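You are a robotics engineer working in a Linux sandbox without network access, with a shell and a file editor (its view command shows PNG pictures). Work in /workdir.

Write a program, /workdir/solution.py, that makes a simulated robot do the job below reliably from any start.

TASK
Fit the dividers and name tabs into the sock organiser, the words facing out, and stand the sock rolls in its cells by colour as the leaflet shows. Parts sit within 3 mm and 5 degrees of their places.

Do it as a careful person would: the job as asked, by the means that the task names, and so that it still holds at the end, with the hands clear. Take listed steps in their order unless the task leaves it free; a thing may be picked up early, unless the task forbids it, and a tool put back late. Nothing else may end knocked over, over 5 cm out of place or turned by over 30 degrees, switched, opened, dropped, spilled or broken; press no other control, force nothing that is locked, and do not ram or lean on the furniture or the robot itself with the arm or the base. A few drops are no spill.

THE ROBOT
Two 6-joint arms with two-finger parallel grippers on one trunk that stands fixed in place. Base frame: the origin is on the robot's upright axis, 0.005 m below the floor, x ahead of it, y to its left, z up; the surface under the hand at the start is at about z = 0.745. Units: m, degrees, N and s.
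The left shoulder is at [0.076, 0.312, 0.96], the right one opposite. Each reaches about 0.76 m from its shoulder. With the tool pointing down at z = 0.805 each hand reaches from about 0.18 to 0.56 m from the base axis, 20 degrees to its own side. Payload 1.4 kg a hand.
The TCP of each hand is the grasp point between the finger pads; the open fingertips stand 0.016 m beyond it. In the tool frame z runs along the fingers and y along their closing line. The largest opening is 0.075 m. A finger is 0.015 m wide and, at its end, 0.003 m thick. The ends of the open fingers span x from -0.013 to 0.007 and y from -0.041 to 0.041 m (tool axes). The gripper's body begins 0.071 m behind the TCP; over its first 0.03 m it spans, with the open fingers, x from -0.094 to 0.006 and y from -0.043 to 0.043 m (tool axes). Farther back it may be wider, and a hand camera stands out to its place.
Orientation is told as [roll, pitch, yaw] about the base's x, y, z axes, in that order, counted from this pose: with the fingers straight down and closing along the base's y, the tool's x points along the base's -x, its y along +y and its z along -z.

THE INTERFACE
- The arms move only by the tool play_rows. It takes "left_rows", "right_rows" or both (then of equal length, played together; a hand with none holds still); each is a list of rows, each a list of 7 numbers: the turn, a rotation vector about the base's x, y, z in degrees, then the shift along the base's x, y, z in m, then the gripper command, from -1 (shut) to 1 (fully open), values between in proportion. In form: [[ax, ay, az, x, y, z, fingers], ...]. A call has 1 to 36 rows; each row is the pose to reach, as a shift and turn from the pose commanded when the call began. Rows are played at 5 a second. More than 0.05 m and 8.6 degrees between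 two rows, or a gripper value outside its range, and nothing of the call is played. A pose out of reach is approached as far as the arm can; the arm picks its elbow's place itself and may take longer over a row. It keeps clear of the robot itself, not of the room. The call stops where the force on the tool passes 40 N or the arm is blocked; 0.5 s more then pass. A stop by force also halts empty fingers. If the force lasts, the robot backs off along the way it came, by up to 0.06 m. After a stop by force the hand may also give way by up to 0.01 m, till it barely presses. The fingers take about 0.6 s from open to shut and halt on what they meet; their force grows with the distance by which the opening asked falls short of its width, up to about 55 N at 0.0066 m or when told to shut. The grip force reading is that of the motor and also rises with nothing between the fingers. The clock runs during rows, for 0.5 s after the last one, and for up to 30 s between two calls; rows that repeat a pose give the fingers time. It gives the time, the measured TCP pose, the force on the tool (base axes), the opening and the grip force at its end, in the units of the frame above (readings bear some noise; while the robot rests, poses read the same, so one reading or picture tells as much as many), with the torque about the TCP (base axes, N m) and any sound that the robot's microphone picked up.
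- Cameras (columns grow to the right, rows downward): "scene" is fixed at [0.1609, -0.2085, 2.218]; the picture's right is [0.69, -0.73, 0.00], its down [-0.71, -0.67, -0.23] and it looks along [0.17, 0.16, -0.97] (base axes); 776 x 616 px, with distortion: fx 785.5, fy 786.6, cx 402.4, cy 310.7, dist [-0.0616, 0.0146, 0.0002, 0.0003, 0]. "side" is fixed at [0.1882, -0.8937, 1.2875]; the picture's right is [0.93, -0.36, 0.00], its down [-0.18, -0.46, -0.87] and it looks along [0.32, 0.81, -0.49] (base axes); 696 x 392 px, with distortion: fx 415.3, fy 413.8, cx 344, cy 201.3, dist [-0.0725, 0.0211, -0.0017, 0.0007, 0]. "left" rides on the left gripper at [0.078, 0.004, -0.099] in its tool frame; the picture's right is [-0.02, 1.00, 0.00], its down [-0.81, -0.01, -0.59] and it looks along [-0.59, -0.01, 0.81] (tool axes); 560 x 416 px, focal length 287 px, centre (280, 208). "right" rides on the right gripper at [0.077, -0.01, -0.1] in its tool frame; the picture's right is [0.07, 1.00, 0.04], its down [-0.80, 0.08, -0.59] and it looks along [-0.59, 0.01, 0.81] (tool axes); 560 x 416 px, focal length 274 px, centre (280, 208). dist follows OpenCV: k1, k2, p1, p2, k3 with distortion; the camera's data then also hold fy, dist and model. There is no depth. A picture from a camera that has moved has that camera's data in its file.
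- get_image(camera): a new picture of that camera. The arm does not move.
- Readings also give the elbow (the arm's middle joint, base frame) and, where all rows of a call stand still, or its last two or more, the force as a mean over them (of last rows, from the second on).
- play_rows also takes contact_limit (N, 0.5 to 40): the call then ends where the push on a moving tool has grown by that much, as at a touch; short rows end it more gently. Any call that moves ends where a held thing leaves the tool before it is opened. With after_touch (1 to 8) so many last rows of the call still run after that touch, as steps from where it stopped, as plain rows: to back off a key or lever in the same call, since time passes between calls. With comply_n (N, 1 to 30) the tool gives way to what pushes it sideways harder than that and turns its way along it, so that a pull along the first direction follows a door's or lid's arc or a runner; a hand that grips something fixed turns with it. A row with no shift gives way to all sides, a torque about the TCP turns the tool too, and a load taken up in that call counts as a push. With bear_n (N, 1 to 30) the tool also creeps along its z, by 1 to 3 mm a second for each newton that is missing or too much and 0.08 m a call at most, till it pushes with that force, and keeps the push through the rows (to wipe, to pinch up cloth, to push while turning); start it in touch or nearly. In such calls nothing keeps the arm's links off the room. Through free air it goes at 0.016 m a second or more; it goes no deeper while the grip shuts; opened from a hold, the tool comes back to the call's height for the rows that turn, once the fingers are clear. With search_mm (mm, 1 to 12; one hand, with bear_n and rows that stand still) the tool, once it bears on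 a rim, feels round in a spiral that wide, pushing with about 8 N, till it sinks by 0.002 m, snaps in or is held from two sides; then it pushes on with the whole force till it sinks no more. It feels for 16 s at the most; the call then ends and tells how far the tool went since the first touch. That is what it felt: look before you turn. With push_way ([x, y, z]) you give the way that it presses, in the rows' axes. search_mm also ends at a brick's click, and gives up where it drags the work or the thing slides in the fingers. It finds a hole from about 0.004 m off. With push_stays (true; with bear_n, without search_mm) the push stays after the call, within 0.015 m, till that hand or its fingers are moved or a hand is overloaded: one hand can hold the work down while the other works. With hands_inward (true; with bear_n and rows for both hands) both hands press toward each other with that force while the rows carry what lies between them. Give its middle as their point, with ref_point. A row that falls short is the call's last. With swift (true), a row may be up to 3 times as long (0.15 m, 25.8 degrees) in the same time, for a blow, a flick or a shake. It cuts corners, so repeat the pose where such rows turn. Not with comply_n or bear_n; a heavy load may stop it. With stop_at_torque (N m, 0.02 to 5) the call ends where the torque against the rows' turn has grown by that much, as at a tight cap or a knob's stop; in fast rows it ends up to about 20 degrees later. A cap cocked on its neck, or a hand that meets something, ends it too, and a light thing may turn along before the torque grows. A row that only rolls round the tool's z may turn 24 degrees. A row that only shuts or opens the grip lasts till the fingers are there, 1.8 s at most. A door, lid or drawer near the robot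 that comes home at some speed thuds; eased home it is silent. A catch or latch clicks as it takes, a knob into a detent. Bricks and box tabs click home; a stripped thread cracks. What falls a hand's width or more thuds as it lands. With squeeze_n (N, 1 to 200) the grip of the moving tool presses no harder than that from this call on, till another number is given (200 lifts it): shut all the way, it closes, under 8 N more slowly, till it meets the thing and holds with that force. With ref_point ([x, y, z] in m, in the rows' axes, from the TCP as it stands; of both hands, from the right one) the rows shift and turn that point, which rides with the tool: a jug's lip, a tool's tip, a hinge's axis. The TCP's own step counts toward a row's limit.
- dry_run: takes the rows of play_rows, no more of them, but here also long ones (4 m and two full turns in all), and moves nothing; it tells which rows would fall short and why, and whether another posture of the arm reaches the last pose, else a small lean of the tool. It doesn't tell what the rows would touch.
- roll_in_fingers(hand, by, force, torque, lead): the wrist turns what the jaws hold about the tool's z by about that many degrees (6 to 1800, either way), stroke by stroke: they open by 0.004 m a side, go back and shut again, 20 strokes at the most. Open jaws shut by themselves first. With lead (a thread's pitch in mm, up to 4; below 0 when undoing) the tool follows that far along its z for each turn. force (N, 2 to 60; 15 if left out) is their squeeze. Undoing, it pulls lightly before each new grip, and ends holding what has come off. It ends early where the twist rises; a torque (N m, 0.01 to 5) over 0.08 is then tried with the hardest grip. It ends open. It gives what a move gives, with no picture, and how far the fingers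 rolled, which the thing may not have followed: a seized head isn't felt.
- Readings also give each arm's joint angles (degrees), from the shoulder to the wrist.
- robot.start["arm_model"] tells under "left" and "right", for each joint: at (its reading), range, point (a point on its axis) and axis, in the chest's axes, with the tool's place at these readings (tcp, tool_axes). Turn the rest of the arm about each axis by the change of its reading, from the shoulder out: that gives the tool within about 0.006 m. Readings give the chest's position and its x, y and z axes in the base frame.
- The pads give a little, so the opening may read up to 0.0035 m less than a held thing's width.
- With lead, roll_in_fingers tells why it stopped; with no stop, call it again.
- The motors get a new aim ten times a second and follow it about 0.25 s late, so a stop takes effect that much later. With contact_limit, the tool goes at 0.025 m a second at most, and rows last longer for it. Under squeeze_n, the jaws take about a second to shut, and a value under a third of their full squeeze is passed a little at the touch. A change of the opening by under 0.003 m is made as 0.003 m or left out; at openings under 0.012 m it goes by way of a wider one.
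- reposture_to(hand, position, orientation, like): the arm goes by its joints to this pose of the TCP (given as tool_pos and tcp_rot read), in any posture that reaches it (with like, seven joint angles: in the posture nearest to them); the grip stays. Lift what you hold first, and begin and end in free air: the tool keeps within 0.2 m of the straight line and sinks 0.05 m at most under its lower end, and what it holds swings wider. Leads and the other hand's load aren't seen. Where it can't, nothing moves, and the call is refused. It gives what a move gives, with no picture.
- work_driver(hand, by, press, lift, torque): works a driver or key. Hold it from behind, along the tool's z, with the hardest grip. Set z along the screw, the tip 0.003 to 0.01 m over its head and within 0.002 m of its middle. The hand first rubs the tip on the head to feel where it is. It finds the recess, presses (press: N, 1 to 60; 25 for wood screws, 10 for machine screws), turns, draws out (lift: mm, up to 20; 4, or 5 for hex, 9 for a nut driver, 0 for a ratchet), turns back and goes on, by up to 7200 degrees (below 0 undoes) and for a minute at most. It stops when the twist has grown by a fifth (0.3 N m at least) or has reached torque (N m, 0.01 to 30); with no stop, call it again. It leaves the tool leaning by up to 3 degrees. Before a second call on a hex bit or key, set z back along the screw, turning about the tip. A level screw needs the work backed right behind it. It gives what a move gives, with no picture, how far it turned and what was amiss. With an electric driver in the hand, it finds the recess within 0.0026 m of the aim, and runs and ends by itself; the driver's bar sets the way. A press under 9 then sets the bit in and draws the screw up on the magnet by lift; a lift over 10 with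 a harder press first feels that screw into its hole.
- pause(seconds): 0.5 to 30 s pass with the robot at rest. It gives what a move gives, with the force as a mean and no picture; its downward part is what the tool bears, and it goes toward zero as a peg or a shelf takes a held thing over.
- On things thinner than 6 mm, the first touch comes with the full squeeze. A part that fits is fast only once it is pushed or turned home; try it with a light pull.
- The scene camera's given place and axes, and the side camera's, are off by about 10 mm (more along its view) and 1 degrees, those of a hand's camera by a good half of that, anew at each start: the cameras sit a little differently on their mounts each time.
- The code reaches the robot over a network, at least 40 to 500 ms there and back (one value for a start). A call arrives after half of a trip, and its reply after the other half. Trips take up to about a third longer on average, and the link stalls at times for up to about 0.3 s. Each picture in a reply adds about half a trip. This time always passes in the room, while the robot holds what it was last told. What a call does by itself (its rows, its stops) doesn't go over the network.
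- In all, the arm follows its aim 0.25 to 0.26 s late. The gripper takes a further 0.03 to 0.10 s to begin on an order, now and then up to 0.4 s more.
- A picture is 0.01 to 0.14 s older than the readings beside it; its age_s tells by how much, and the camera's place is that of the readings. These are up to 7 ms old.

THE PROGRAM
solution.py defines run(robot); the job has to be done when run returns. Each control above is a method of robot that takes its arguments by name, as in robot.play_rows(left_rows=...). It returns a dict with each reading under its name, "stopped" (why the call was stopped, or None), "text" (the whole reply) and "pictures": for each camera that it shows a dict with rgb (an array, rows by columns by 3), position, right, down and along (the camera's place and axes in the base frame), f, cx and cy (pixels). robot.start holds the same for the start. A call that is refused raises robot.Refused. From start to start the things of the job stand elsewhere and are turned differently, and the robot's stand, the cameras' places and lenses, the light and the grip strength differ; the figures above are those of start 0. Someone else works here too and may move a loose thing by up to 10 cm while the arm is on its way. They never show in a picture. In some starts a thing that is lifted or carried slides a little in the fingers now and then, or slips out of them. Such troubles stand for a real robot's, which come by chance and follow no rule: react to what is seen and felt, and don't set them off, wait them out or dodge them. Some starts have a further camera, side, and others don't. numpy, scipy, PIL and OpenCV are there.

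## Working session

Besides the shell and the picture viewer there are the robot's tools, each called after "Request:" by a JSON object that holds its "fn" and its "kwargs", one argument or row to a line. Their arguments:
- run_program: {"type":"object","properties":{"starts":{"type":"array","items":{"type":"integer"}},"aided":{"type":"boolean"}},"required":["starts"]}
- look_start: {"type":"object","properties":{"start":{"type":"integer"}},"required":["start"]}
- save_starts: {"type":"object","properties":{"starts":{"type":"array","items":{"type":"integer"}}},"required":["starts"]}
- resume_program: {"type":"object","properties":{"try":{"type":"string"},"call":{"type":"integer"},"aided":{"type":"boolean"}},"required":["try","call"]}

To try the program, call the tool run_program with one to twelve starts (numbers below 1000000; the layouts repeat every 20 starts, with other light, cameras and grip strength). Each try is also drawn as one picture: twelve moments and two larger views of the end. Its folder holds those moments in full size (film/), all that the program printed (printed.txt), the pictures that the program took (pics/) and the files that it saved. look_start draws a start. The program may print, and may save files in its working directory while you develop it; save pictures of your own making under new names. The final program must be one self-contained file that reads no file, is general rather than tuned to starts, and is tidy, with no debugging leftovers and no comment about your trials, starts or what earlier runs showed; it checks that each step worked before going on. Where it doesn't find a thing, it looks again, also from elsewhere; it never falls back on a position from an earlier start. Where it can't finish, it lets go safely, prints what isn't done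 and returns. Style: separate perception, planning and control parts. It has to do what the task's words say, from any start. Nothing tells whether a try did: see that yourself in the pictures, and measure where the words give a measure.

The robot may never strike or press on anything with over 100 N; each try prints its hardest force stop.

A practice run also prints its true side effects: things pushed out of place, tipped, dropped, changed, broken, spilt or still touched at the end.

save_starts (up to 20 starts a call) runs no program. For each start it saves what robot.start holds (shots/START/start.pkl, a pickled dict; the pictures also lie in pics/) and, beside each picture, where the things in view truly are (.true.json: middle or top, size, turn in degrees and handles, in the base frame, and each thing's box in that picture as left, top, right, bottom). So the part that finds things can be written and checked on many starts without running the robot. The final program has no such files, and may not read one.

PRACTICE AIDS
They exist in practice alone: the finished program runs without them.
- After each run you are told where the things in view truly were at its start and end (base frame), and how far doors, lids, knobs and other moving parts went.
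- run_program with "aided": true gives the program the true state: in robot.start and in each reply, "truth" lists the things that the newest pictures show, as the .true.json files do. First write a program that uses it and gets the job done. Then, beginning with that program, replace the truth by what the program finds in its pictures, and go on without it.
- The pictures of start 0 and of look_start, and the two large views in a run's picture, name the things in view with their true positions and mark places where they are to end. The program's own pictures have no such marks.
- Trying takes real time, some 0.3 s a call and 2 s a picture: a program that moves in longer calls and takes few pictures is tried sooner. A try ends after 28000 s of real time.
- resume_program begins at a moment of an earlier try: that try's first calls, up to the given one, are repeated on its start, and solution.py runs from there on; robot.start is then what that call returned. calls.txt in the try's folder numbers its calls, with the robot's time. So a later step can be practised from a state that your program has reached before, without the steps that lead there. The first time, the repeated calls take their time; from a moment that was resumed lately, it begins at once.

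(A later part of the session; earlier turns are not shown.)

Request:
{"fn": "run_program", "kwargs": {
  "starts": [170,169,172,173,174,175]
}}

```text
start 170: the program ran to its end; ended at 1620 s after 1046 calls; force stops 0; side effects: none; picture: runs/022_start170/film.png
truly, at the start (base frame, m): sock organiser middle [0.406, 0.105, 0.777], turned -84.0 degrees; short divider middle [0.426, -0.044, 0.773], turned -174.0 degrees; short divider middle [0.428, -0.101, 0.773], turned -174.0 degrees; short divider middle [0.433, -0.143, 0.773], turned -174.0 degrees; long divider middle [0.437, -0.185, 0.773], turned -174.0 degrees; long divider middle [0.442, -0.226, 0.773], turned -174.0 degrees; yellow name tab middle [0.405, -0.342, 0.759], turned 84.0 degrees; orange name tab middle [0.528, -0.374, 0.759], turned 157.0 degrees; green name tab middle [0.316, -0.304, 0.758], turned 102.0 degrees; yellow sock roll middle [0.341, 0.292, 0.782], turned -39.0 degrees; yellow sock roll middle [0.312, 0.456, 0.782], turned 102.0 degrees; blue sock roll middle [0.427, 0.375, 0.782], turned -123.0 degrees; blue sock roll middle [0.273, 0.387, 0.782], turned 107.0 degrees; white sock roll middle [0.356, 0.361, 0.782], turned 78.0 degrees; white sock roll middle [0.556, 0.587, 0.776], turned 66.0 degrees; red sock roll middle [0.427, 0.443, 0.782], turned 117.0 degrees
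truly, at the end (base frame, m): sock organiser middle [0.406, 0.105, 0.777], turned -84.0 degrees; short divider middle [0.339, 0.098, 0.781], turned -84.0 degrees; short divider middle [0.406, 0.105, 0.781], turned -84.0 degrees; short divider middle [0.472, 0.112, 0.781], turned -84.0 degrees; long divider middle [0.41, 0.072, 0.781], turned -174.0 degrees; long divider middle [0.403, 0.139, 0.781], turned -174.0 degrees; yellow name tab middle [0.263, 0.158, 0.795], turned -84.0 degrees; orange name tab middle [0.272, 0.09, 0.795], turned -84.0 degrees; green name tab middle [0.278, 0.024, 0.795], turned -84.0 degrees; yellow sock roll middle [0.298, 0.16, 0.79], turned -111.0 degrees; yellow sock roll middle [0.367, 0.169, 0.79], turned 179.0 degrees; blue sock roll middle [0.432, 0.176, 0.79], turned -72.0 degrees; blue sock roll middle [0.497, 0.182, 0.79], turned 127.0 degrees; white sock roll middle [0.372, 0.102, 0.79], turned 28.0 degrees; white sock roll middle [0.306, 0.095, 0.79], turned -95.0 degrees; red sock roll middle [0.505, 0.115, 0.79], turned -144.0 degrees

start 169: the program ran to its end; ended at 1623 s after 861 calls; force stops 0; side effects: none; picture: runs/022_start169/film.png
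truly, at the start (base frame, m): sock organiser middle [0.454, 0.033, 0.765], turned -83.0 degrees; short divider middle [0.488, -0.113, 0.761], turned -174.0 degrees; short divider middle [0.479, -0.172, 0.761], turned -173.0 degrees; short divider middle [0.484, -0.214, 0.761], turned -173.0 degrees; long divider middle [0.493, -0.273, 0.761], turned -176.0 degrees; long divider middle [0.494, -0.297, 0.761], turned -173.0 degrees; yellow name tab middle [0.517, -0.393, 0.752], turned 69.0 degrees; orange name tab middle [0.585, -0.344, 0.757], turned -83.0 degrees; green name tab middle [0.455, -0.371, 0.747], turned -143.0 degrees; yellow sock roll middle [0.357, 0.395, 0.77], turned -136.0 degrees; yellow sock roll middle [0.555, 0.3, 0.77], turned 84.0 degrees; blue sock roll middle [0.307, 0.214, 0.77], turned -54.0 degrees; blue sock roll middle [0.401, 0.206, 0.77], turned -63.0 degrees; white sock roll middle [0.36, 0.278, 0.77], turned 47.0 degrees; white sock roll middle [0.633, 0.32, 0.764], turned 25.0 degrees; red sock roll middle [0.452, 0.274, 0.77], turned 178.0 degrees
truly, at the end (base frame, m): sock organiser middle [0.454, 0.033, 0.765], turned -83.0 degrees; short divider middle [0.387, 0.025, 0.769], turned -83.0 degrees; short divider middle [0.454, 0.033, 0.769], turned -83.0 degrees; short divider middle [0.52, 0.041, 0.769], turned -83.0 degrees; long divider middle [0.449, 0.066, 0.769], turned -173.0 degrees; long divider middle [0.457, 0.0, 0.769], turned -173.0 degrees; yellow name tab middle [0.311, 0.083, 0.783], turned -84.0 degrees; orange name tab middle [0.32, 0.017, 0.783], turned -84.0 degrees; green name tab middle [0.327, -0.051, 0.783], turned -84.0 degrees; yellow sock roll middle [0.413, 0.096, 0.778], turned 154.0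 degrees; yellow sock roll middle [0.346, 0.088, 0.778], turned -16.0 degrees; blue sock roll middle [0.546, 0.112, 0.778], turned -5.0 degrees; blue sock roll middle [0.479, 0.103, 0.778], turned 96.0 degrees; white sock roll middle [0.421, 0.03, 0.778], turned -83.0 degrees; white sock roll middle [0.353, 0.023, 0.778], turned -16.0 degrees; red sock roll middle [0.553, 0.045, 0.778], turned 132.0 degrees

start 172: the program ran to its end; ended at 1398 s after 979 calls; force stops 0; side effects: none; picture: runs/022_start172/film.png
truly, at the start (base frame, m): sock organiser middle [0.428, 0.078, 0.763], turned -92.0 degrees; short divider middle [0.424, -0.087, 0.759], turned 178.0 degrees; short divider middle [0.423, -0.129, 0.759], turned 178.0 degrees; short divider middle [0.422, -0.171, 0.759], turned 178.0 degrees; long divider middle [0.421, -0.213, 0.759], turned 178.0 degrees; long divider middle [0.419, -0.238, 0.759], turned 177.0 degrees; yellow name tab middle [0.434, -0.342, 0.751], turned 40.0 degrees; orange name tab middle [0.503, -0.314, 0.755], turned -92.0 degrees; green name tab middle [0.331, -0.376, 0.739], turned -144.0 degrees; yellow sock roll middle [0.408, 0.444, 0.768], turned 64.0 degrees; yellow sock roll middle [0.539, 0.248, 0.768], turned -121.0 degrees; blue sock roll middle [0.461, 0.231, 0.768], turned 140.0 degrees; blue sock roll middle [0.324, 0.329, 0.768], turned 36.0 degrees; white sock roll middle [0.329, 0.409, 0.768], turned -167.0 degrees; white sock roll middle [0.476, 0.349, 0.768], turned 86.0 degrees; red sock roll middle [0.555, 0.466, 0.768], turned 75.0 degrees
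truly, at the end (base frame, m): sock organiser middle [0.413, 0.052, 0.763], turned -92.0 degrees; short divider middle [0.412, 0.052, 0.767], turned -92.0 degrees; short divider middle [0.346, 0.054, 0.767], turned -92.0 degrees; short divider middle [0.48, 0.05, 0.767], turned -92.0 degrees; long divider middle [0.414, 0.086, 0.767], turned 178.0 degrees; long divider middle [0.412, 0.019, 0.767], turned 178.0 degrees; yellow name tab middle [0.279, 0.123, 0.781], turned -92.0 degrees; orange name tab middle [0.277, 0.057, 0.781], turned -92.0 degrees; green name tab middle [0.276, -0.011, 0.781], turned -92.0 degrees; yellow sock roll middle [0.38, 0.12, 0.776], turned -47.0 degrees; yellow sock roll middle [0.314, 0.123, 0.776], turned -13.0 degrees; blue sock roll middle [0.448, 0.118, 0.776], turned 80.0 degrees; blue sock roll middle [0.515, 0.115, 0.776], turned 35.0 degrees; white sock roll middle [0.378, 0.054, 0.776], turned 53.0 degrees; white sock roll middle [0.312, 0.055, 0.776], turned -49.0 degrees; red sock roll middle [0.447, 0.052, 0.776], turned 171.0 degrees

start 173: the program ran to its end; ended at 2645 s after 1574 calls; force stops 0; side effects: none; picture: runs/022_start173/film.png
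truly, at the start (base frame, m): sock organiser middle [0.451, 0.021, 0.78], turned -90.0 degrees; short divider middle [0.442, -0.158, 0.776], turned -180.0 degrees; short divider middle [0.437, -0.204, 0.776], turned -178.0 degrees; short divider middle [0.452, -0.228, 0.776], turned -180.0 degrees; long divider middle [0.453, -0.27, 0.776], turned -180.0 degrees; long divider middle [0.453, -0.312, 0.776], turned 1.0 degrees; yellow name tab middle [0.475, -0.387, 0.766], turned 70.0 degrees; orange name tab middle [0.519, -0.339, 0.763], turned -152.0 degrees; green name tab middle [0.32, -0.383, 0.763], turned -155.0 degrees; yellow sock roll middle [0.582, 0.208, 0.785], turned 125.0 degrees; yellow sock roll middle [0.472, 0.357, 0.785], turned -23.0 degrees; blue sock roll middle [0.344, 0.352, 0.785], turned -14.0 degrees; blue sock roll middle [0.331, 0.259, 0.785], turned -147.0 degrees; white sock roll middle [0.323, 0.174, 0.785], turned -84.0 degrees; white sock roll middle [0.641, 0.4, 0.782], turned 104.0 degrees; red sock roll middle [0.406, 0.267, 0.785], turned 55.0 degrees
truly, at the end (base frame, m): sock organiser middle [0.451, 0.022, 0.78], turned -90.0 degrees; short divider middle [0.517, 0.022, 0.784], turned -90.0 degrees; short divider middle [0.383, 0.021, 0.784], turned -90.0 degrees; short divider middle [0.45, 0.021, 0.784], turned -90.0 degrees; long divider middle [0.45, -0.012, 0.784], turned -180.0 degrees; long divider middle [0.45, 0.055, 0.784], turned 0.0 degrees; yellow name tab middle [0.315, 0.09, 0.798], turned -90.0 degrees; orange name tab middle [0.315, 0.022, 0.798], turned -90.0 degrees; green name tab middle [0.315, -0.045, 0.798], turned -90.0 degrees; yellow sock roll middle [0.349, 0.087, 0.793], turned 105.0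 degrees; yellow sock roll middle [0.417, 0.089, 0.793], turned -113.0 degrees; blue sock roll middle [0.552, 0.089, 0.793], turned -30.0 degrees; blue sock roll middle [0.484, 0.089, 0.793], turned 174.0 degrees; white sock roll middle [0.417, 0.022, 0.793], turned -135.0 degrees; white sock roll middle [0.351, 0.022, 0.793], turned 155.0 degrees; red sock roll middle [0.552, 0.023, 0.793], turned -66.0 degrees

start 174: the program ran to its end; ended at 1582 s after 984 calls; force stops 0; side effects: none; picture: runs/022_start174/film.png
truly, at the start (base frame, m): sock organiser middle [0.417, -0.045, 0.774], turned -84.0 degrees; short divider middle [0.435, -0.191, 0.77], turned -177.0 degrees; short divider middle [0.439, -0.25, 0.77], turned -174.0 degrees; short divider middle [0.447, -0.275, 0.77], turned -173.0 degrees; long divider middle [0.447, -0.334, 0.77], turned -174.0 degrees; long divider middle [0.455, -0.359, 0.77], turned -175.0 degrees; yellow name tab middle [0.48, -0.476, 0.749], turned -174.0 degrees; orange name tab middle [0.554, -0.377, 0.755], turned -10.0 degrees; green name tab middle [0.388, -0.479, 0.762], turned -29.0 degrees; yellow sock roll middle [0.445, 0.112, 0.779], turned 130.0 degrees; yellow sock roll middle [0.411, 0.3, 0.779], turned 155.0 degrees; blue sock roll middle [0.614, 0.146, 0.773], turned 169.0 degrees; blue sock roll middle [0.272, 0.216, 0.779], turned -13.0 degrees; white sock roll middle [0.348, 0.12, 0.779], turned 77.0 degrees; white sock roll middle [0.569, 0.361, 0.775], turned 160.0 degrees; red sock roll middle [0.349, 0.22, 0.779], turned -31.0 degrees
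truly, at the end (base frame, m): sock organiser middle [0.417, -0.045, 0.774], turned -84.0 degrees; short divider middle [0.483, -0.038, 0.778], turned -84.0 degrees; short divider middle [0.35, -0.052, 0.778], turned -84.0 degrees; short divider middle [0.417, -0.045, 0.778], turned -84.0 degrees; long divider middle [0.413, -0.011, 0.778], turned -174.0 degrees; long divider middle [0.42, -0.078, 0.778], turned -174.0 degrees; yellow name tab middle [0.275, 0.008, 0.792], turned -84.0 degrees; orange name tab middle [0.282, -0.058, 0.792], turned -84.0 degrees; green name tab middle [0.289, -0.125, 0.792], turned -85.0 degrees; yellow sock roll middle [0.311, 0.01, 0.787], turned 60.0 degrees; yellow sock roll middle [0.376, 0.02, 0.787], turned -75.0 degrees; blue sock roll middle [0.443, 0.025, 0.787], turned -141.0 degrees; blue sock roll middle [0.509, 0.032, 0.787], turned 37.0 degrees; white sock roll middle [0.383, -0.048, 0.787], turned -12.0 degrees; white sock roll middle [0.318, -0.055, 0.787], turned 120.0 degrees; red sock roll middle [0.449, -0.04, 0.787], turned -12.0 degrees

start 175: the program ran to its end; ended at 1551 s after 821 calls; force stops 0; side effects: none; picture: runs/022_start175/film.png
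truly, at the start (base frame, m): sock organiser middle [0.431, 0.019, 0.766], turned -92.0 degrees; short divider middle [0.424, -0.146, 0.762], turned 178.0 degrees; short divider middle [0.417, -0.207, 0.762], turned 178.0 degrees; short divider middle [0.42, -0.23, 0.762], turned 178.0 degrees; long divider middle [0.419, -0.272, 0.762], turned 178.0 degrees; long divider middle [0.417, -0.314, 0.762], turned 178.0 degrees; yellow name tab middle [0.424, -0.344, 0.753], turned 157.0 degrees; orange name tab middle [0.5, -0.374, 0.758], turned -92.0 degrees; green name tab middle [0.301, -0.413, 0.741], turned 178.0 degrees; yellow sock roll middle [0.314, 0.261, 0.771], turned 42.0 degrees; yellow sock roll middle [0.315, 0.386, 0.771], turned -157.0 degrees; blue sock roll middle [0.385, 0.174, 0.771], turned 49.0 degrees; blue sock roll middle [0.576, 0.351, 0.771], turned 88.0 degrees; white sock roll middle [0.555, 0.204, 0.771], turned 86.0 degrees; white sock roll middle [0.321, 0.187, 0.771], turned -131.0 degrees; red sock roll middle [0.421, 0.375, 0.771], turned -89.0 degrees
truly, at the end (base frame, m): sock organiser middle [0.43, 0.019, 0.766], turned -92.0 degrees; short divider middle [0.497, 0.016, 0.77], turned -92.0 degrees; short divider middle [0.363, 0.021, 0.77], turned -92.0 degrees; short divider middle [0.43, 0.019, 0.77], turned -92.0 degrees; long divider middle [0.431, 0.052, 0.77], turned 178.0 degrees; long divider middle [0.429, -0.015, 0.77], turned 178.0 degrees; yellow name tab middle [0.297, 0.092, 0.784], turned -93.0 degrees; orange name tab middle [0.296, 0.024, 0.784], turned -93.0 degrees; green name tab middle [0.292, -0.044, 0.784], turned -93.0 degrees; yellow sock roll middle [0.333, 0.089, 0.779], turned 131.0 degrees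; yellow sock roll middle [0.402, 0.087, 0.779], turned 142.0 degrees; blue sock roll middle [0.533, 0.083, 0.779], turned 49.0 degrees; blue sock roll middle [0.466, 0.085, 0.779], turned 76.0 degrees; white sock roll middle [0.33, 0.023, 0.779], turned 115.0 degrees; white sock roll middle [0.398, 0.022, 0.779], turned 18.0 degrees; red sock roll middle [0.531, 0.014, 0.779], turned 149.0 degrees
```

```bash
cd /workdir && for s in 170 169 172 173 174 175; do echo "== $s"; tail -n 3 runs/022_start$s/printed.txt | cut -c1-200; done; cat brief.py
```

```text
== 170



== 169



== 172



== 173



== 174



== 175



# one line per transfer; plain successful roll/divider transfers are compressed
import sys,re,numpy as np,glob
num=lambda s:np.array(re.findall(r'-?\d+\.?\d*(?:e[-+]\d+)?|inf',s),float)
f1=lambda v:'['+' '.join(f'{x:.0f}' if abs(x)>=10 else f'{x:.1f}' for x in v)+']'
for f in sorted(sum([glob.glob(f'runs/{r}/printed.txt') for r in sys.argv[1:]],[])):
    B=open(f).read().split('\n== ');print('#####',f.split('/')[1],end='');plain=False
    for b in B:
        L=[l.strip() for l in b.split('\n') if l.strip()];ev=[];pl=None;odd=False
        for l in L:
            if l.startswith('plan'): pl=l;n=num(l);ev.append(f"{'L' if 'left hand' in l else 'R'} c{n[0]:.1f} {f1(n[2:5])}>{f1(n[5:8])} o{n[10]:.0f} t{n[12]:.0f}/{n[13]:.0f} d{n[14]:.0f}")
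            elif l.startswith('placed'): p=num(l);ev.append(('' if 'True' in l else 'UNSEEN')+f1(p));odd|='False' in l or np.abs(p).max()>4
            elif l.startswith('load') and ('False' in l or np.abs(num(l)[:6]).max()>4): ev.append('slid'+('?' if 'False' in l else '')+f1(num(l)[[0,2,4]]));odd=True
            elif l.startswith(('!!','Setback','Not done','Traceback','File')) or 'Error' in l:
                if 'resync' not in l: ev.append(re.sub(r'\s+',' ',re.sub(r'(\.\d\d)\d+',r'\1',l))[:130]);odd=True
        ins=[l for l in L if l.startswith('inspect')]
        if pl and not odd and 'tab' not in L[0] and len(ev)==2: print('' if plain else '\n ',L[0].split()[0][:3]+f'{np.linalg.norm(p[:3]):.1f}',end='');plain=True
        elif ev: print('\n ',' '.join(L[0].split()[:3]),'t%.0f'%num(L[0])[-3] if b is not B[0] else '','#%d'%num([l for l in L+['look 0'] if l.startswith('look')][0])[0],'; '.join(ev),end='');plain=False
        if ins: print('\n  inspect',[(l.split()[1],*map(float,num(l)[1:3])) for l in ins if num(l)[2]>.7 or num(l)[1]<.45],end='');plain=False
    print('\n ',[l[:12] for l in L if l.startswith(('Done','cpu'))])
```

View /workdir/runs/022_start170/film.png

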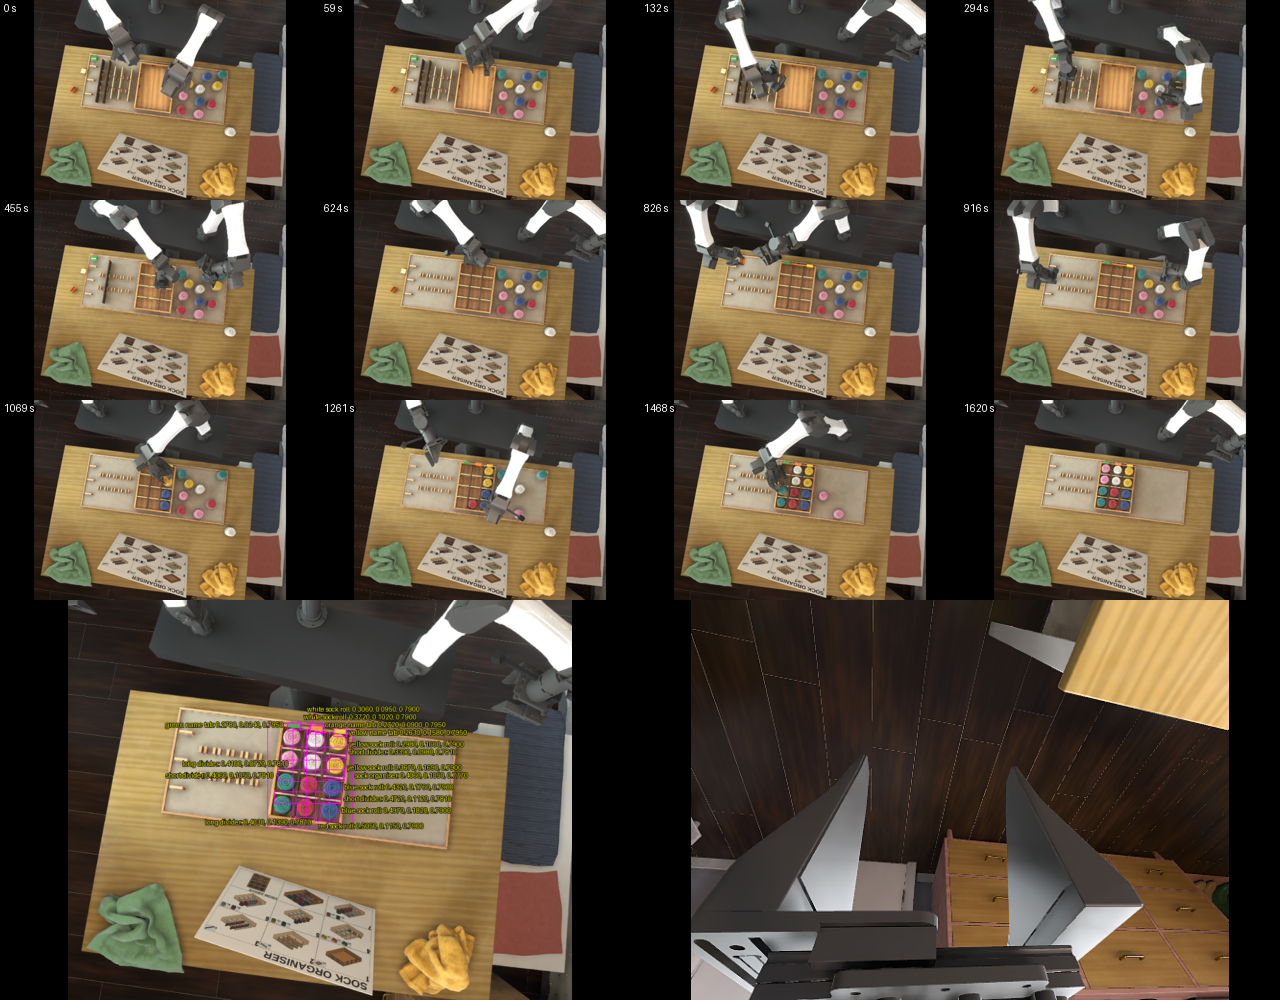

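```bash
cd /workdir && python3 brief.py '022_*'
```

```text
##### 022_start169
  short divider in t301 #53 R c4.9 [-0.0 -249 22]>[67 0.0 30] o25 t39/39 d0; slid[-17 -15 -1.9]; [0.6 0.2 0.3 -0.0 0.1 -0.1]
  sho0.5 sho0.7 lon0.7 lon0.8
  orange name tab t521 #89 R c7.9 [85 -390 18]>[-136 0.0 44] o35 t9/9 d0; !! held up [2.4 4.2] 13.82; Setback: the fingers met something on their way down to the orange name tab.
  orange name tab t570 #95 R c9.4 [85 -390 18]>[-136 0.0 44] o35 t9/9 d0; !! held up [2. 9.3] 20.18; !! held up [1.6 8.9] 20.32; [0.4 0.3 0.1 0.0 -0.0 -0.7]
  green name tab t647 #106 R c11.2 [-48 -402 7.0]>[-110 -325 7.0] o50 t13/15 d0; [-0.1 -0.2 -0.6 0.1 -0.0 -0.0]
  green name tab t701 #114 R c6.8 [-110 -326 7.0]>[-85 -390 17] o56 t34/55 d6; [-0.5 -0.2 0.3 0.0 -0.1 0.6]
  green name tab t768 #121 R c1.2 [-85 -389 18]>[-136 -67 44] o35 t10/9 d0; [1.2 -0.3 -0.1 -0.1 0.0 -0.7]
  yellow name tab t818 #128 R c11.3 [11 -431 13]>[-110 -325 7.0] o56 t15/14 d0; [-0.4 0.0 1.6 -0.2 0.3 0.0]
  yellow name tab t863 #136 R c6.9 [-110 -323 7.0]>[-85 -390 17] o56 t35/55 d6; [0.8 -0.7 0.3 0.1 -0.1 0.1]
  yellow name tab t929 #143 R c1.3 [-86 -391 18]>[-136 67 44] o35 t9/9 d0; [0.3 -0.0 0.1 -0.0 0.0 -1.3]
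  blu0.6 blu0.3 yel0.4 yel0.5 red1.0 red1.7 whi0.3 whi1.4 tea1.5 tea1.0 pin1.0 pin1.4
  inspect []
  ['Done: the di', 'cpu 278.2688']
##### 022_start170
  sho0.3 sho1.0
  short divider in t371 #75 R c0.6 [4.0 -150 23]>[-67 0.0 30] o25 t19/20 d0; !! held up [ 1.2 10.8] 36.58; !! held up [0.6 9.9] 35.63; [0.5 0.4 -0.1 0.2 -0.0 0.0]
  lon0.5 lon0.4
  green name tab t487 #100 R c11.1 [-133 -397 7.0]>[-110 -325 7.0] o56 t0/0 d0; [0.2 -0.0 0.6 0.1 -0.1 0.1]
  green name tab t527 #107 R c7.0 [-110 -324 7.0]>[0.0 -390 17] o56 t34/55 d6; [1.9 -0.4 0.5 -0.1 -0.0 -0.0]
  green name tab t579 #115 R c1.2 [-0.0 -392 18]>[-136 -67 44] o35 t0/0 d0; [0.8 -0.3 -0.0 -0.0 0.0 -0.3]
  yellow name tab t623 #122 R c11.7 [-49 -444 8.0]>[-110 -325 7.0] o56 t23/0 d0; [0.6 -0.1 0.6 -0.1 1.2 -0.0]
  yellow name tab t667 #129 R c7.1 [-109 -324 7.0]>[0.0 -390 17] o56 t35/55 d6; [0.2 -0.0 0.4 0.1 0.0 0.2]
  yellow name tab t723 #136 R c1.3 [-0.0 -390 18]>[-136 67 44] o35 t20/20 d0; [-0.6 0.1 0.2 -0.0 0.1 -1.3]
  orange name tab t763 #143 R c12.3 [71 -488 8.0]>[-110 -325 7.0] o56 t27/50 d2; [-0.4 -0.1 -1.9 -0.3 -0.4 0.0]
  orange name tab t842 #153 R c7.0 [-110 -327 7.0]>[0.0 -390 17] o56 t35/55 d6; [-0.6 -0.5 0.5 -0.0 -0.0 -0.1]
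  orange name tab t902 #161 R c1.2 [-0.0 -389 18]>[-136 0.0 44] o35 t9/9 d0; [0.2 0.4 0.1 0.0 0.0 -0.7]
  blu1.9 blu1.0
  yellow sock roll t1020 #182 L c1.7 [-57 359 33]>[-34 67 39] o70 t0/0 d0; Setback: the yellow sock roll has shifted.
  yel2.1 yel2.6 yel3.0 yel3.1 yel2.8 red0.8 red1.3 whi0.9 whi1.0 tea2.9 tea2.3 tea0.6 pin1.4 pin1.5
  inspect []
  ['Done: the di', 'cpu 369.1267']
##### 022_start172
  look 1 left  #1 !! organiser moved [-15.01 -26.74 0. 0. 0. -0.19]
  short divider in t231 #50 R c0.7 [-0.0 -249 22]>[52 -27 30] o25 t30/29 d0; slid[-0.3 -4.0 1.4]; [-0.2 -0.2 0.4 -0.1 0.0 -0.1]
  sho0.6 sho0.8 lon0.6 lon0.6
  orange name tab t409 #85 R c1.2 [85 -390 17]>[-151 -26 44] o35 t1/0 d0; [-0.7 0.2 0.1 -0.0 0.0 -0.4]
  green name tab t468 #94 R c9.0 [-85 -456 2.0]>[85 -390 17] o56 t40/50 d9; [0.6 -0.2 0.4 0.1 -0.0 0.1]
  green name tab t516 #101 R c1.2 [85 -391 18]>[-151 -93 44] o35 t0/0 d0; [0.1 0.5 0.0 -0.0 0.0 -0.7]
  yellow name tab t561 #110 R c6.0 [16 -420 13]>[-85 -390 17] o56 t34/15 d3; [0.4 -0.5 0.1 0.0 0.0 0.3]
  yellow name tab t609 #119 R c1.2 [-85 -390 18]>[-150 41 44] o35 t10/9 d0; [-0.1 -0.2 0.2 0.0 0.0 -0.3]
  blu0.4 blu1.3 yel1.5 yel2.6 yel0.4 red0.3
  red sock roll t915 #168 L c1.9 [118 394 31]>[18 -27 39] o70 t29/29 d0; slid[1.1 -3.1 15]; !! held up [1.6 7.3] 18.99; !! held up [0.7 8.5] 20.33; [5.9 5.1 -0.1 0.1 0.0 -0.1]
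  red1.1 whi1.4 whi0.6
  teal sock roll t1135 #200 L c2.0 [-33 243 31]>[85 -94 39] o70 t34/34 d0; !! organiser moved [-0. 1.19 0. 0. 0. 0.01]; [-1.9 1.3 -0.2 0.1 -0.1 -0.0]
  tea1.1
  pink sock roll t1241 #216 L c1.7 [-55 186 32]>[-49 -92 39] o70 t1/0 d0; Setback: the pink sock roll has shifted.
  pin0.8
  pink sock roll t1300 #224 L c1.8 [-114 164 32]>[-116 -92 39] o70 t1/0 d0; slid[3.6 -0.3 -5.2]; [-0.3 0.8 -0.1 0.0 -0.1 0.2]
  inspect []
  ['Done: the di', 'cpu 234.9295']
##### 022_start173
  sho0.2 sho0.6 sho0.6 lon1.1
  long divider in t484 #83 R c0.8 [-0.0 -291 22]>[0.0 -34 30] o25 t9/9 d0; Setback: the long divider is no longer where it was.
  lon1.4
  green name tab t562 #94 R c6.5 [-133 -403 9.0]>[-85 -390 17] o50 t37/34 d6; [-1.4 0.7 0.2 -0.1 -0.0 0.1]
  green name tab t610 #101 R c1.2 [-84 -389 18]>[-136 -67 44] o35 t0/0 d0; [-0.9 -0.2 0.1 -0.1 0.0 -0.9]
  yellow name tab t708 #116 R c6.0 [21 -409 12]>[-85 -390 17] o56 t24/15 d3; [-0.5 -0.4 0.1 0.2 0.0 0.3]
  yellow name tab t760 #125 R c1.2 [-85 -390 18]>[-136 67 44] o35 t10/9 d0; !! held up [ 2.6 12. ] 22.84; [1.2 -0.1 0.0 0.1 0.0 0.5]; Setback: the yellow name tab can't be set down as it now sits in the fingers.
  yellow name tab t898 #144 R c2.2 [-85 -389 17]>[-136 67 44] o35 t30/30 d0; [-2.0 0.0 0.4 -0.0 -0.2 -1.1]
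  orange name tab t945 #151 R c6.3 [67 -362 9.0]>[-85 -390 17] o56 t7/34 d6; [0.1 0.7 0.2 -0.1 -0.3 0.6]; Setback: the orange name tab can't be set down as it now sits in the fingers.
  orange name tab t1018 #163 R c7.3 [67 -363 8.0]>[0.0 -390 17] o56 t11/39 d6; [-0.6 0.2 0.5 -0.1 0.1 0.7]
  orange name tab t1057 #171 R c1.2 [0.0 -389 18]>[-136 0.0 44] o35 t0/0 d0; !! held up [ 1. 12.8] 24.00; slid[1.5 -6.7 6.4]; [1.2 0.1 0.0 0.1 -0.0 0.7]; Setback: the orange name tab can't be set down as it now sits in the fingers.
  orange name tab t1174 #190 R c1.7 [-85 -389 17]>[-136 0.0 44] o35 t39/40 d0; [-1.0 -0.7 0.4 -0.1 -0.0 -0.5]
  blu0.9 blu0.8 yel0.8 yel0.6 red1.9
  red sock roll t1462 #233 L c1.9 [54 238 30]>[34 0.0 39] o70 t31/29 d0; slid[1.3 -1.8 -9.0]; [-4.8 -5.7 -0.1 0.1 -0.0 0.0]
  red sock roll t1521 #240 L c2.4 [29 -6.0 39]>[34 0.0 39] o59 t30/29 d0; slid[4.0 -1.6 -7.1]; [-4.6 -5.3 -0.1 0.1 0.0 0.0]
  red sock roll t1556 #247 L c2.4 [29 -5.0 39]>[34 0.0 39] o59 t30/29 d0; slid[4.9 -1.5 -7.0]; [-4.9 -5.8 -0.1 0.1 -0.0 0.1]
  red sock roll t1597 #254 L c2.4 [29 -6.0 39]>[34 0.0 39] o59 t30/29 d0; slid[3.9 -2.2 -7.3]; [-5.3 -5.8 -0.1 0.1 -0.0 -0.1]
  red sock roll t1640 #261 L c2.4 [28 -6.0 39]>[34 0.0 39] o59 t30/29 d0; slid[3.2 -1.7 -6.9]; [-4.7 -4.5 -0.1 0.1 -0.0 -0.1]
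  red sock roll t1674 #268 L c2.3 [29 -4.0 39]>[34 0.0 39] o59 t30/29 d0; slid[3.5 -1.6 -7.1]; [-4.8 -5.0 -0.1 0.1 -0.0 -0.0]
  red sock roll t1707 #275 L c2.3 [29 -5.0 39]>[34 0.0 39] o59 t30/29 d0; slid[3.8 -1.8 -7.1]; [-4.8 -5.3 -0.1 0.1 0.0 0.1]
  red sock roll t1748 #282 L c2.4 [29 -5.0 39]>[34 0.0 39] o59 t30/29 d0; slid[1.8 -0.1 -9.0]; [-4.6 -4.9 -0.0 0.1 -0.0 0.1]
  red sock roll t1785 #289 L c2.3 [29 -5.0 39]>[34 0.0 39] o59 t30/29 d0; slid[3.0 -1.2 -6.7]; [-4.2 -3.8 -0.1 0.1 -0.0 -0.0]
  red sock roll t1821 #296 L c2.3 [29 -4.0 39]>[34 0.0 39] o64 t30/29 d0; slid[3.8 -2.3 -7.1]; [-4.4 -5.1 -0.1 0.1 -0.0 0.0]
  red sock roll t1852 #303 L c2.4 [29 -5.0 39]>[34 0.0 39] o59 t30/29 d0; slid[4.2 -2.1 -7.0]; [-4.2 -5.6 -0.1 0.1 -0.0 0.0]
  red sock roll t1887 #310 L c2.4 [29 -6.0 39]>[34 0.0 39] o59 t30/29 d0; slid[1.0 0.8 -9.2]; [-4.6 -4.9 -0.1 0.1 -0.0 -0.0]
  whi0.7
  white sock roll t1973 #324 L c2.1 [193 377 29]>[-100 0.0 39] o70 t32/40 d0; Setback: the white sock roll has shifted.
  whi1.6 whi1.0 tea1.0
  teal sock roll t2137 #346 L c2.1 [30 154 32]>[34 -67 39] o70 t30/29 d0; Setback: the teal sock roll has shifted.
  teal sock roll t2149 #347 L c3.1 [28 154 31]>[34 -67 39] o70 t19/20 d0; !! stopped in row 5 (left hand): the held thing left the tool; the commanded pose is now the measured one [] [[ -4. 43. -5. -38. -; Setback: the left hand was stopped: stopped in row 5 (left hand): the held thing left the tool; the commanded pose is now the meas; !! slipped teal sock roll 0.0 [ 34. 155. 133.]; Setback: the teal sock roll has left the fingers.
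  tea1.3 pin0.8
  pink sock roll t2320 #365 L c2.1 [204 290 25]>[-100 -67 39] o70 t40/40 d0; slid[-9.1 -13 3.6]; [1.1 -0.3 0.0 0.1 0.2 0.1]
  inspect [('red', 0.62, 5.05), ('blue', 0.67, 4.26), ('red', 0.64, 1.08)]
  blu0.7 red0.5
  red sock roll t2525 #394 L c2.6 [32 -1.0 46]>[34 0.0 39] o64 t25/0 d0; [1.0 -0.3 -0.0 0.1 0.0 -0.1]; !! organiser moved [ 0.26 0.49 0. 0. 0. -0.22]
  inspect []
  ['Done: the di', 'cpu 350.7616']
##### 022_start174
  sho0.3 sho0.5 sho0.5 lon1.3 lon0.6
  green name tab t440 #88 R c2.6 [-74 -429 14]>[-136 -67 44] o35 t22/0 d0; [0.1 -0.3 0.0 0.0 0.1 -0.7]
  yellow name tab t479 #95 R c11.2 [18 -436 2.0]>[-110 -155 7.0] o56 t0/0 d0; [0.9 0.0 0.1 -0.1 -0.5 0.0]
  yellow name tab t516 #102 R c7.0 [-111 -155 7.0]>[-85 -390 17] o56 t35/55 d6; [0.6 -0.2 0.4 -0.1 0.1 -0.5]
  yellow name tab t570 #109 R c1.3 [-85 -391 18]>[-136 67 44] o35 t9/9 d0; slid[-0.5 1.4 -4.2]; [0.3 -0.4 0.1 -0.1 -0.1 -0.3]
  orange name tab t637 #118 R c10.9 [101 -345 7.0]>[-110 -325 7.0] o56 t0/0 d0; [-0.4 0.0 1.2 -0.1 0.5 0.0]
  orange name tab t689 #125 R c7.0 [-110 -324 7.0]>[-85 -390 17] o56 t35/55 d6; [-0.9 0.1 0.5 -0.2 -0.0 0.4]
  orange name tab t755 #132 R c1.3 [-85 -389 18]>[-136 0.0 44] o35 t10/9 d0; slid[-1.0 1.2 -4.5]; [-0.5 -0.4 0.2 -0.0 -0.0 -0.5]
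  blu0.7 blu0.9
  yellow sock roll t898 #153 L c1.7 [29 342 28]>[-34 67 39] o70 t5/0 d0; slid[-1.6 3.8 4.8]; [-0.9 0.8 0.1 -0.0 -0.1 -0.1]
  yel1.6 red1.2 red1.4 whi1.0 whi1.4 tea1.6 tea0.7 pin1.2 pin0.6
  inspect [('blue', 0.6, 0.96), ('teal', 0.58, 0.77), ('teal', 0.64, 0.71)]
  blu1.5 tea0.6
  inspect [('teal', 0.62, 0.79)]
  ['Done: the di', 'cpu 247.6131']
##### 022_start175
  sho0.8 sho0.2 sho1.3 lon1.2
  long divider in t500 #85 R c0.8 [-1.0 -333 22]>[0.0 -34 30] o25 t19/20 d0; Setback: the long divider has shifted.
  long divider in t510 #86 R c1.1 [5.0 -333 23]>[0.0 -34 30] o25 t29/29 d0; slid[-4.9 1.4 0.6]; [-0.0 -0.7 -0.1 -0.2 0.0 -0.0]
  yellow name tab t556 #94 R c5.6 [9.0 -363 13]>[-85 -390 17] o56 t3/0 d3; [-1.1 0.4 0.2 0.1 -0.0 -0.2]
  yellow name tab t612 #101 R c1.2 [-85 -391 18]>[-136 67 44] o35 t19/20 d0; [-0.2 -0.3 0.2 -0.1 0.1 -0.5]
  orange name tab t662 #109 R c1.2 [85 -390 18]>[-136 0.0 44] o35 t0/0 d0; [0.1 0.4 0.1 -0.1 -0.0 -0.4]
  green name tab t714 #116 R c7.2 [-112 -436 2.0]>[0.0 -390 17] o56 t36/55 d9; [-0.5 -0.1 0.7 -0.1 -0.0 0.2]
  green name tab t772 #124 R c1.2 [-0.0 -390 18]>[-136 -67 44] o35 t0/0 d0; [1.1 -0.3 0.1 -0.0 0.0 -0.9]
  blu1.5 blu1.0 yel1.8 yel0.9
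  red sock roll t1040 #160 L c2.0 [-23 355 32]>[100 0.0 39] o70 t34/34 d0; slid[-4.9 -6.8 4.4]; [0.3 -0.6 0.3 0.1 0.2 -0.1]
  red0.5 whi1.6 whi0.9 tea1.2 tea1.4 pin0.9 pin1.3
  inspect []
  ['Done: the di', 'cpu 251.5303']
```

```bash
cd /workdir && cp -r src v/src_022 && cat src/m_move.py
```

```text
# =============================================================================
# Control: taking a part and setting it down
# =============================================================================

class Transfer:
    """One move of one part, watched by the other hand's camera."""

    HELD_UP = 4 * MM

    def __init__(self, crew, part, move):
        self.crew, self.scene, self.part, self.move = crew, crew.scene, part, move
        self.arm, self.watcher, self.ways = move.arm, crew.other(move.arm), handling(part.shape)

    def run(self, wary):
        """Carries out the move; a wary one begins only if the part's neighbours are still in their places."""
        arm, move = self.arm, self.move
        arm.grip = move.take.opening
        self.crew.reach(arm, move.take.hover)
        self._post_watcher([move.take.tool, move.take.hover], move.leave, inv(move.grip))
        self._take(self._check_part(wary))
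        origin = self.part.pose
        try:
            self._deliver(move.place, move.leave)
        finally:
            if arm.load and self._holds(afresh=True):
                self._put_aside(origin)

    def _post_watcher(self, stops, stance, held):
        """Puts the idle hand where it sees the part come to its place and is out of the working arm's way."""
        calibration = self.arm.calibration
        stops = calibration.joints(np.array(stops + [stance.hover, stance.tool]))[0]
        way = np.concatenate([np.linspace(a, b, 6) for a, b in zip(stops, stops[1:])])
        space = Space(self.watcher.calibration, self.scene.ground(), arm_balls(calibration.frames(way)).reshape(-1, 3))
        points = apply(stance.hover @ held, self.part.shape.skin(0.01))
        target, points, hand = points.mean(axis=0), points[::len(points) // 30 + 1], hand_parts(stance.hover, self.move.width)

        def rating(_, cameras):
            eyes = cameras[:, :3, 3]
            seen = [1 - np.any([h.shape.hides(apply(inv(h.pose), eye), apply(inv(h.pose), points)) for h in hand], axis=0).mean()
                    for eye in eyes]
            rays, distances = unit(eyes - target), np.linalg.norm(eyes - target, axis=1)
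            return seen * (0.4 + abs(rays @ stance.tool[:3, 1])) * np.minimum(rays[:, 2] / 0.6, 1) * 0.3 / distances

        if not self.crew.take_view(self.watcher, target, (0.22, 0.42), rating, space):
            self.crew.park(self.watcher, insist=False)

    def _is_watched(self):
        ahead = apply(inv(self.watcher.tool @ self.watcher.calibration.seat), self.arm.tool[:3, 3])
        return unit(ahead)[2] > 0.75 and ahead[2] < 0.5

    def _views(self):
        """A picture from the working hand, and one from the other if that sees it, or else an overview."""
        return [self.crew.look(self.arm), self.crew.look(self.watcher) if self._is_watched() else self.crew.overview()]

    def _check_part(self, wary):
        """Looks at the part from above; gives the stance for taking it where it now lies, as this arm reckons places."""
        part, stance, planned, upsets = self.part, self.move.take, self.part.pose, self.scene.upsets
        view = self.crew.look(self.arm)
        if self.scene.upsets > upsets:
            raise Setback("the tray or the organiser has shifted")
        if track(part, [view], self.scene.standing(), UNTOUCHED) < PLAUSIBLE - 0.08 * (not wary):
            part.found = False
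            raise Setback(f"the {part} is no longer where it was")
        low, high = self.arm.calibration.stray(self.arm.calibration.joints(np.array([stance.tool, stance.hover]))[0])
        if part.shape.travel(planned, part.pose) > 6 * MM + high:
            raise Setback(f"the {part} has shifted")
        neighbours = [other for other in self.scene.parts if other is not part and gap(other.pose, part.pose)[0] < 0.17]
        if wary and high < 2 * MM and self.scene.strike_off(neighbours, [view]):
            raise Setback(f"something near the {part} is no longer where it was")
        misread = (self.arm.tool @ self.arm.calibration.seat - view.pose)[:3, 3]
        part.pose = shifted(part.pose, misread * min(low / (high + MM), 1))
        change = part.pose @ inv(planned)
        return Stance(stance.cost, change @ stance.tool, stance.opening, change @ stance.hover)

    def _lower(self, tool):
        """Goes down in short steps, which the soft arm can't press hard; tells whether nothing held it up."""
        arm = self.arm
        top = shifted(tool, unit(Z - tool[2, 1] * tool[:3, 1]) * max(arm.miss(tool)[1], 0) / np.hypot(*tool[:2, 1]))
        for stage in blend(top, tool, np.linspace(0, 1, int(gap(top, tool)[0] / 0.013) + 2)[1:]):
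            arm.glide(stage, 0.007)
            log("   stage", (np.array(arm.miss(stage)) / MM).round(1), arm.reading("force"))
            if arm.miss(stage)[0] > 2 * MM or arm.miss(stage)[1] > self.HELD_UP:
                arm.glide(shifted(stage, -MM * Z))
            if arm.miss(stage)[1] > self.HELD_UP:
                log("!! held up", (np.array(arm.miss(stage)) / MM).round(1), arm.miss(tool)[1] / MM)
                return False
        return True

    def _open(self, opening):
        """Opens the fingers, but takes them back from whatever they press on."""
        self.arm.set_grip(opening)
        if self.arm.opening < opening - 2 * MM:
            log("!! jam", opening, self.arm.opening)
            self.arm.set_grip(self.arm.opening - MM)

    def _take(self, stance):
        arm, part, tool = self.arm, self.part, stance.tool
        depth = apply(part.pose, part.shape.corners)[:, 2].max() - apply(tool, finger_points()[0])[:, 2].min()
        try:
            arm.settle(blend(tool, stance.hover, min((depth + 0.008) / self.ways.lift, 1)), MM, 2 * MM)
            part.found = False
            if not self._lower(tool):
                raise Setback(f"the fingers met something on their way down to the {part}")
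            arm.settle(tool, MM, MM, 4)
            arm.set_grip(0, squeeze_n=self.ways.squeeze)
            log("   shut", arm.opening, arm.reading("finger_force"), (np.array(arm.miss(tool)) / MM).round(1))
            if not 0.7 * self.move.width - 1.5 * MM < arm.opening < self.move.width + 1.5 * (MM + part.shape.WOBBLE):
                self._open(stance.opening)
                raise Setback(f"the fingers didn't close on the {part} as they should")
            held = inv(arm.tool) @ part.pose
            held = pose(rotation=turn_onto(held[:3, :3] @ (inv(part.pose) @ tool)[:3, 1], Y)) @ held
            arm.load, arm.held, part.found = part, shifted(held, -held[1, 3] * Y), True
        finally:
            arm.withdraw(stance.hover)

    def _holds(self, afresh=False):
        """Whether the part is still between the fingers; if not, it counts as missing below the hand."""
        if afresh:
            self.arm.send([self.arm.aim] * 5)
        if self.arm.opening < 0.4 * self.move.width:
            log("!! slipped", self.part, self.arm.opening, (self.arm.tool[:3, 3] / MM).round())
            self.arm.load, self.part.found, self.part.pose = None, False, pose(self.arm.tool[:3, 3] * (1, 1, 0))
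        return self.arm.load is not None

    def _measure_load(self):
        """Sees how the part now sits in the fingers; tells whether it was seen."""
        if not self._holds():
            raise Setback(f"the {self.part} has left the fingers")
        arm, part, views = self.arm, self.part, self._views()
        tool = views[0].pose @ inv(arm.calibration.seat)
        part.pose = tool @ arm.held
        seen = track(part, views, self.scene.standing(), IN_HAND, tool) > Fit.CLUTTER
        log("   load", seen, between(inv(arm.held), inv(part.pose) @ arm.tool) / np.repeat([MM, DEG], 3), arm.opening)
        if seen:
            arm.held = inv(arm.tool) @ part.pose
        return seen

    def _stance_at(self, place):
        """How the part, held as it is, is best set down at a place; turning the hand far has to pay."""
        arm, ways = self.arm, self.ways
        turns = gap(place @ ways.twins @ inv(arm.held), arm.tool)[1]
        near, free = (one_of(stances(self.crew.space(arm), ways, inv(arm.held)[None], np.array([self.move.width]), place,
                                     ways.all_releases(place), twins), 0)
                      for twins in (ways.twins[turns == turns.min()], ways.twins))
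        return near if near.cost <= free.cost + 1.5 else free

    def _approach(self, stance):
        distance, angle = gap(self.arm.tool, stance.hover)
        if distance > 0.03 or angle > 15 * DEG:
            self._post_watcher([self.arm.tool], stance, self.arm.held)
            self.crew.reach(self.arm, shifted(stance.hover, 6 * MM * Z))
        self.arm.settle(stance.hover, MM, 2 * MM)

    def _deliver(self, place, stance):
        """Brings the part over a place, aims till a further look agrees, and sets it down; if it is held up, a little aside."""
        arm, part, probes = self.arm, self.part, itertools.cycle(self.ways.probes)
        anchor = self.scene.organiser if covers(self.scene.organiser, place[:3, 3]) else self.scene.tray
        relative, probe = inv(anchor.pose) @ place, next(probes)
        if not self._holds():
            raise Setback(f"the {part} has left the fingers")
        self.crew.reach(arm, shifted(stance.hover, 6 * MM * Z))
        if not self._is_watched():
            self._post_watcher([arm.tool], stance, arm.held)
        for attempt in range(9):
            aimed, upsets, seen = stance.tool, self.scene.upsets, self._measure_load()
            stance = self._stance_at(anchor.pose @ relative @ probe)
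            change = part.shape.travel(aimed @ arm.held, stance.tool @ arm.held)
            log("   leave", np.array([stance.cost, change / MM, stance.opening / MM, (stance.tool @ arm.held - place)[2, 3] / MM]))
            if not np.isfinite(stance.cost):
                raise Setback(f"the {part} can't be set down as it now sits in the fingers")
            if not seen:
                self._post_watcher([arm.tool], stance, arm.held)
            self._approach(stance)
            if attempt and seen and change < (4 + attempt) * MM and self.scene.upsets == upsets:
                if self._set_down(stance):
                    return self._check_placed(anchor.pose @ relative)
                probe = next(probes)
        raise Setback(f"the {part} doesn't go into its place")

    def _set_down(self, stance):
        """Lets the part go only if it has come all the way down; tells whether it has."""
        arm, part = self.arm, self.part
        try:
            if self._lower(stance.tool):
                arm.settle(stance.tool, 0.8 * MM, 1.5 * MM, 4 if part.colour else 1)
                if part.shape is not TAB or arm.miss(stance.tool)[1] < 2.5 * MM:
                    arm.load, part.found = None, False
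                    self._open(stance.opening)
        finally:
            arm.withdraw(stance.hover)
        return arm.load is None

    def _check_placed(self, place):
        part = self.part
        part.pose, part.found = place, True
        views = self._views()
        part.found = track(part, views, self.scene.standing(), LET_GO) > PLAUSIBLE - 0.04
        log("   placed", part.found, between(place, part.pose) / np.repeat([MM, DEG], 3))

    def _put_aside(self, origin):
        """Sets the part down where it came from or at a spare place, and at worst lets it go just above the tray."""
        places = [origin] + spare_places(self.part.shape, self.scene.ground(self.part), 3)
        options = sorted(((self._stance_at(place), place) for place in places), key=lambda option: option[0].cost)
        for stance, place in options[:4]:
            if self.arm.load and np.isfinite(stance.cost):
                with tolerated():
                    self._deliver(place, stance)
        if self.arm.load:
            self.crew.lay_down(self.arm)
```

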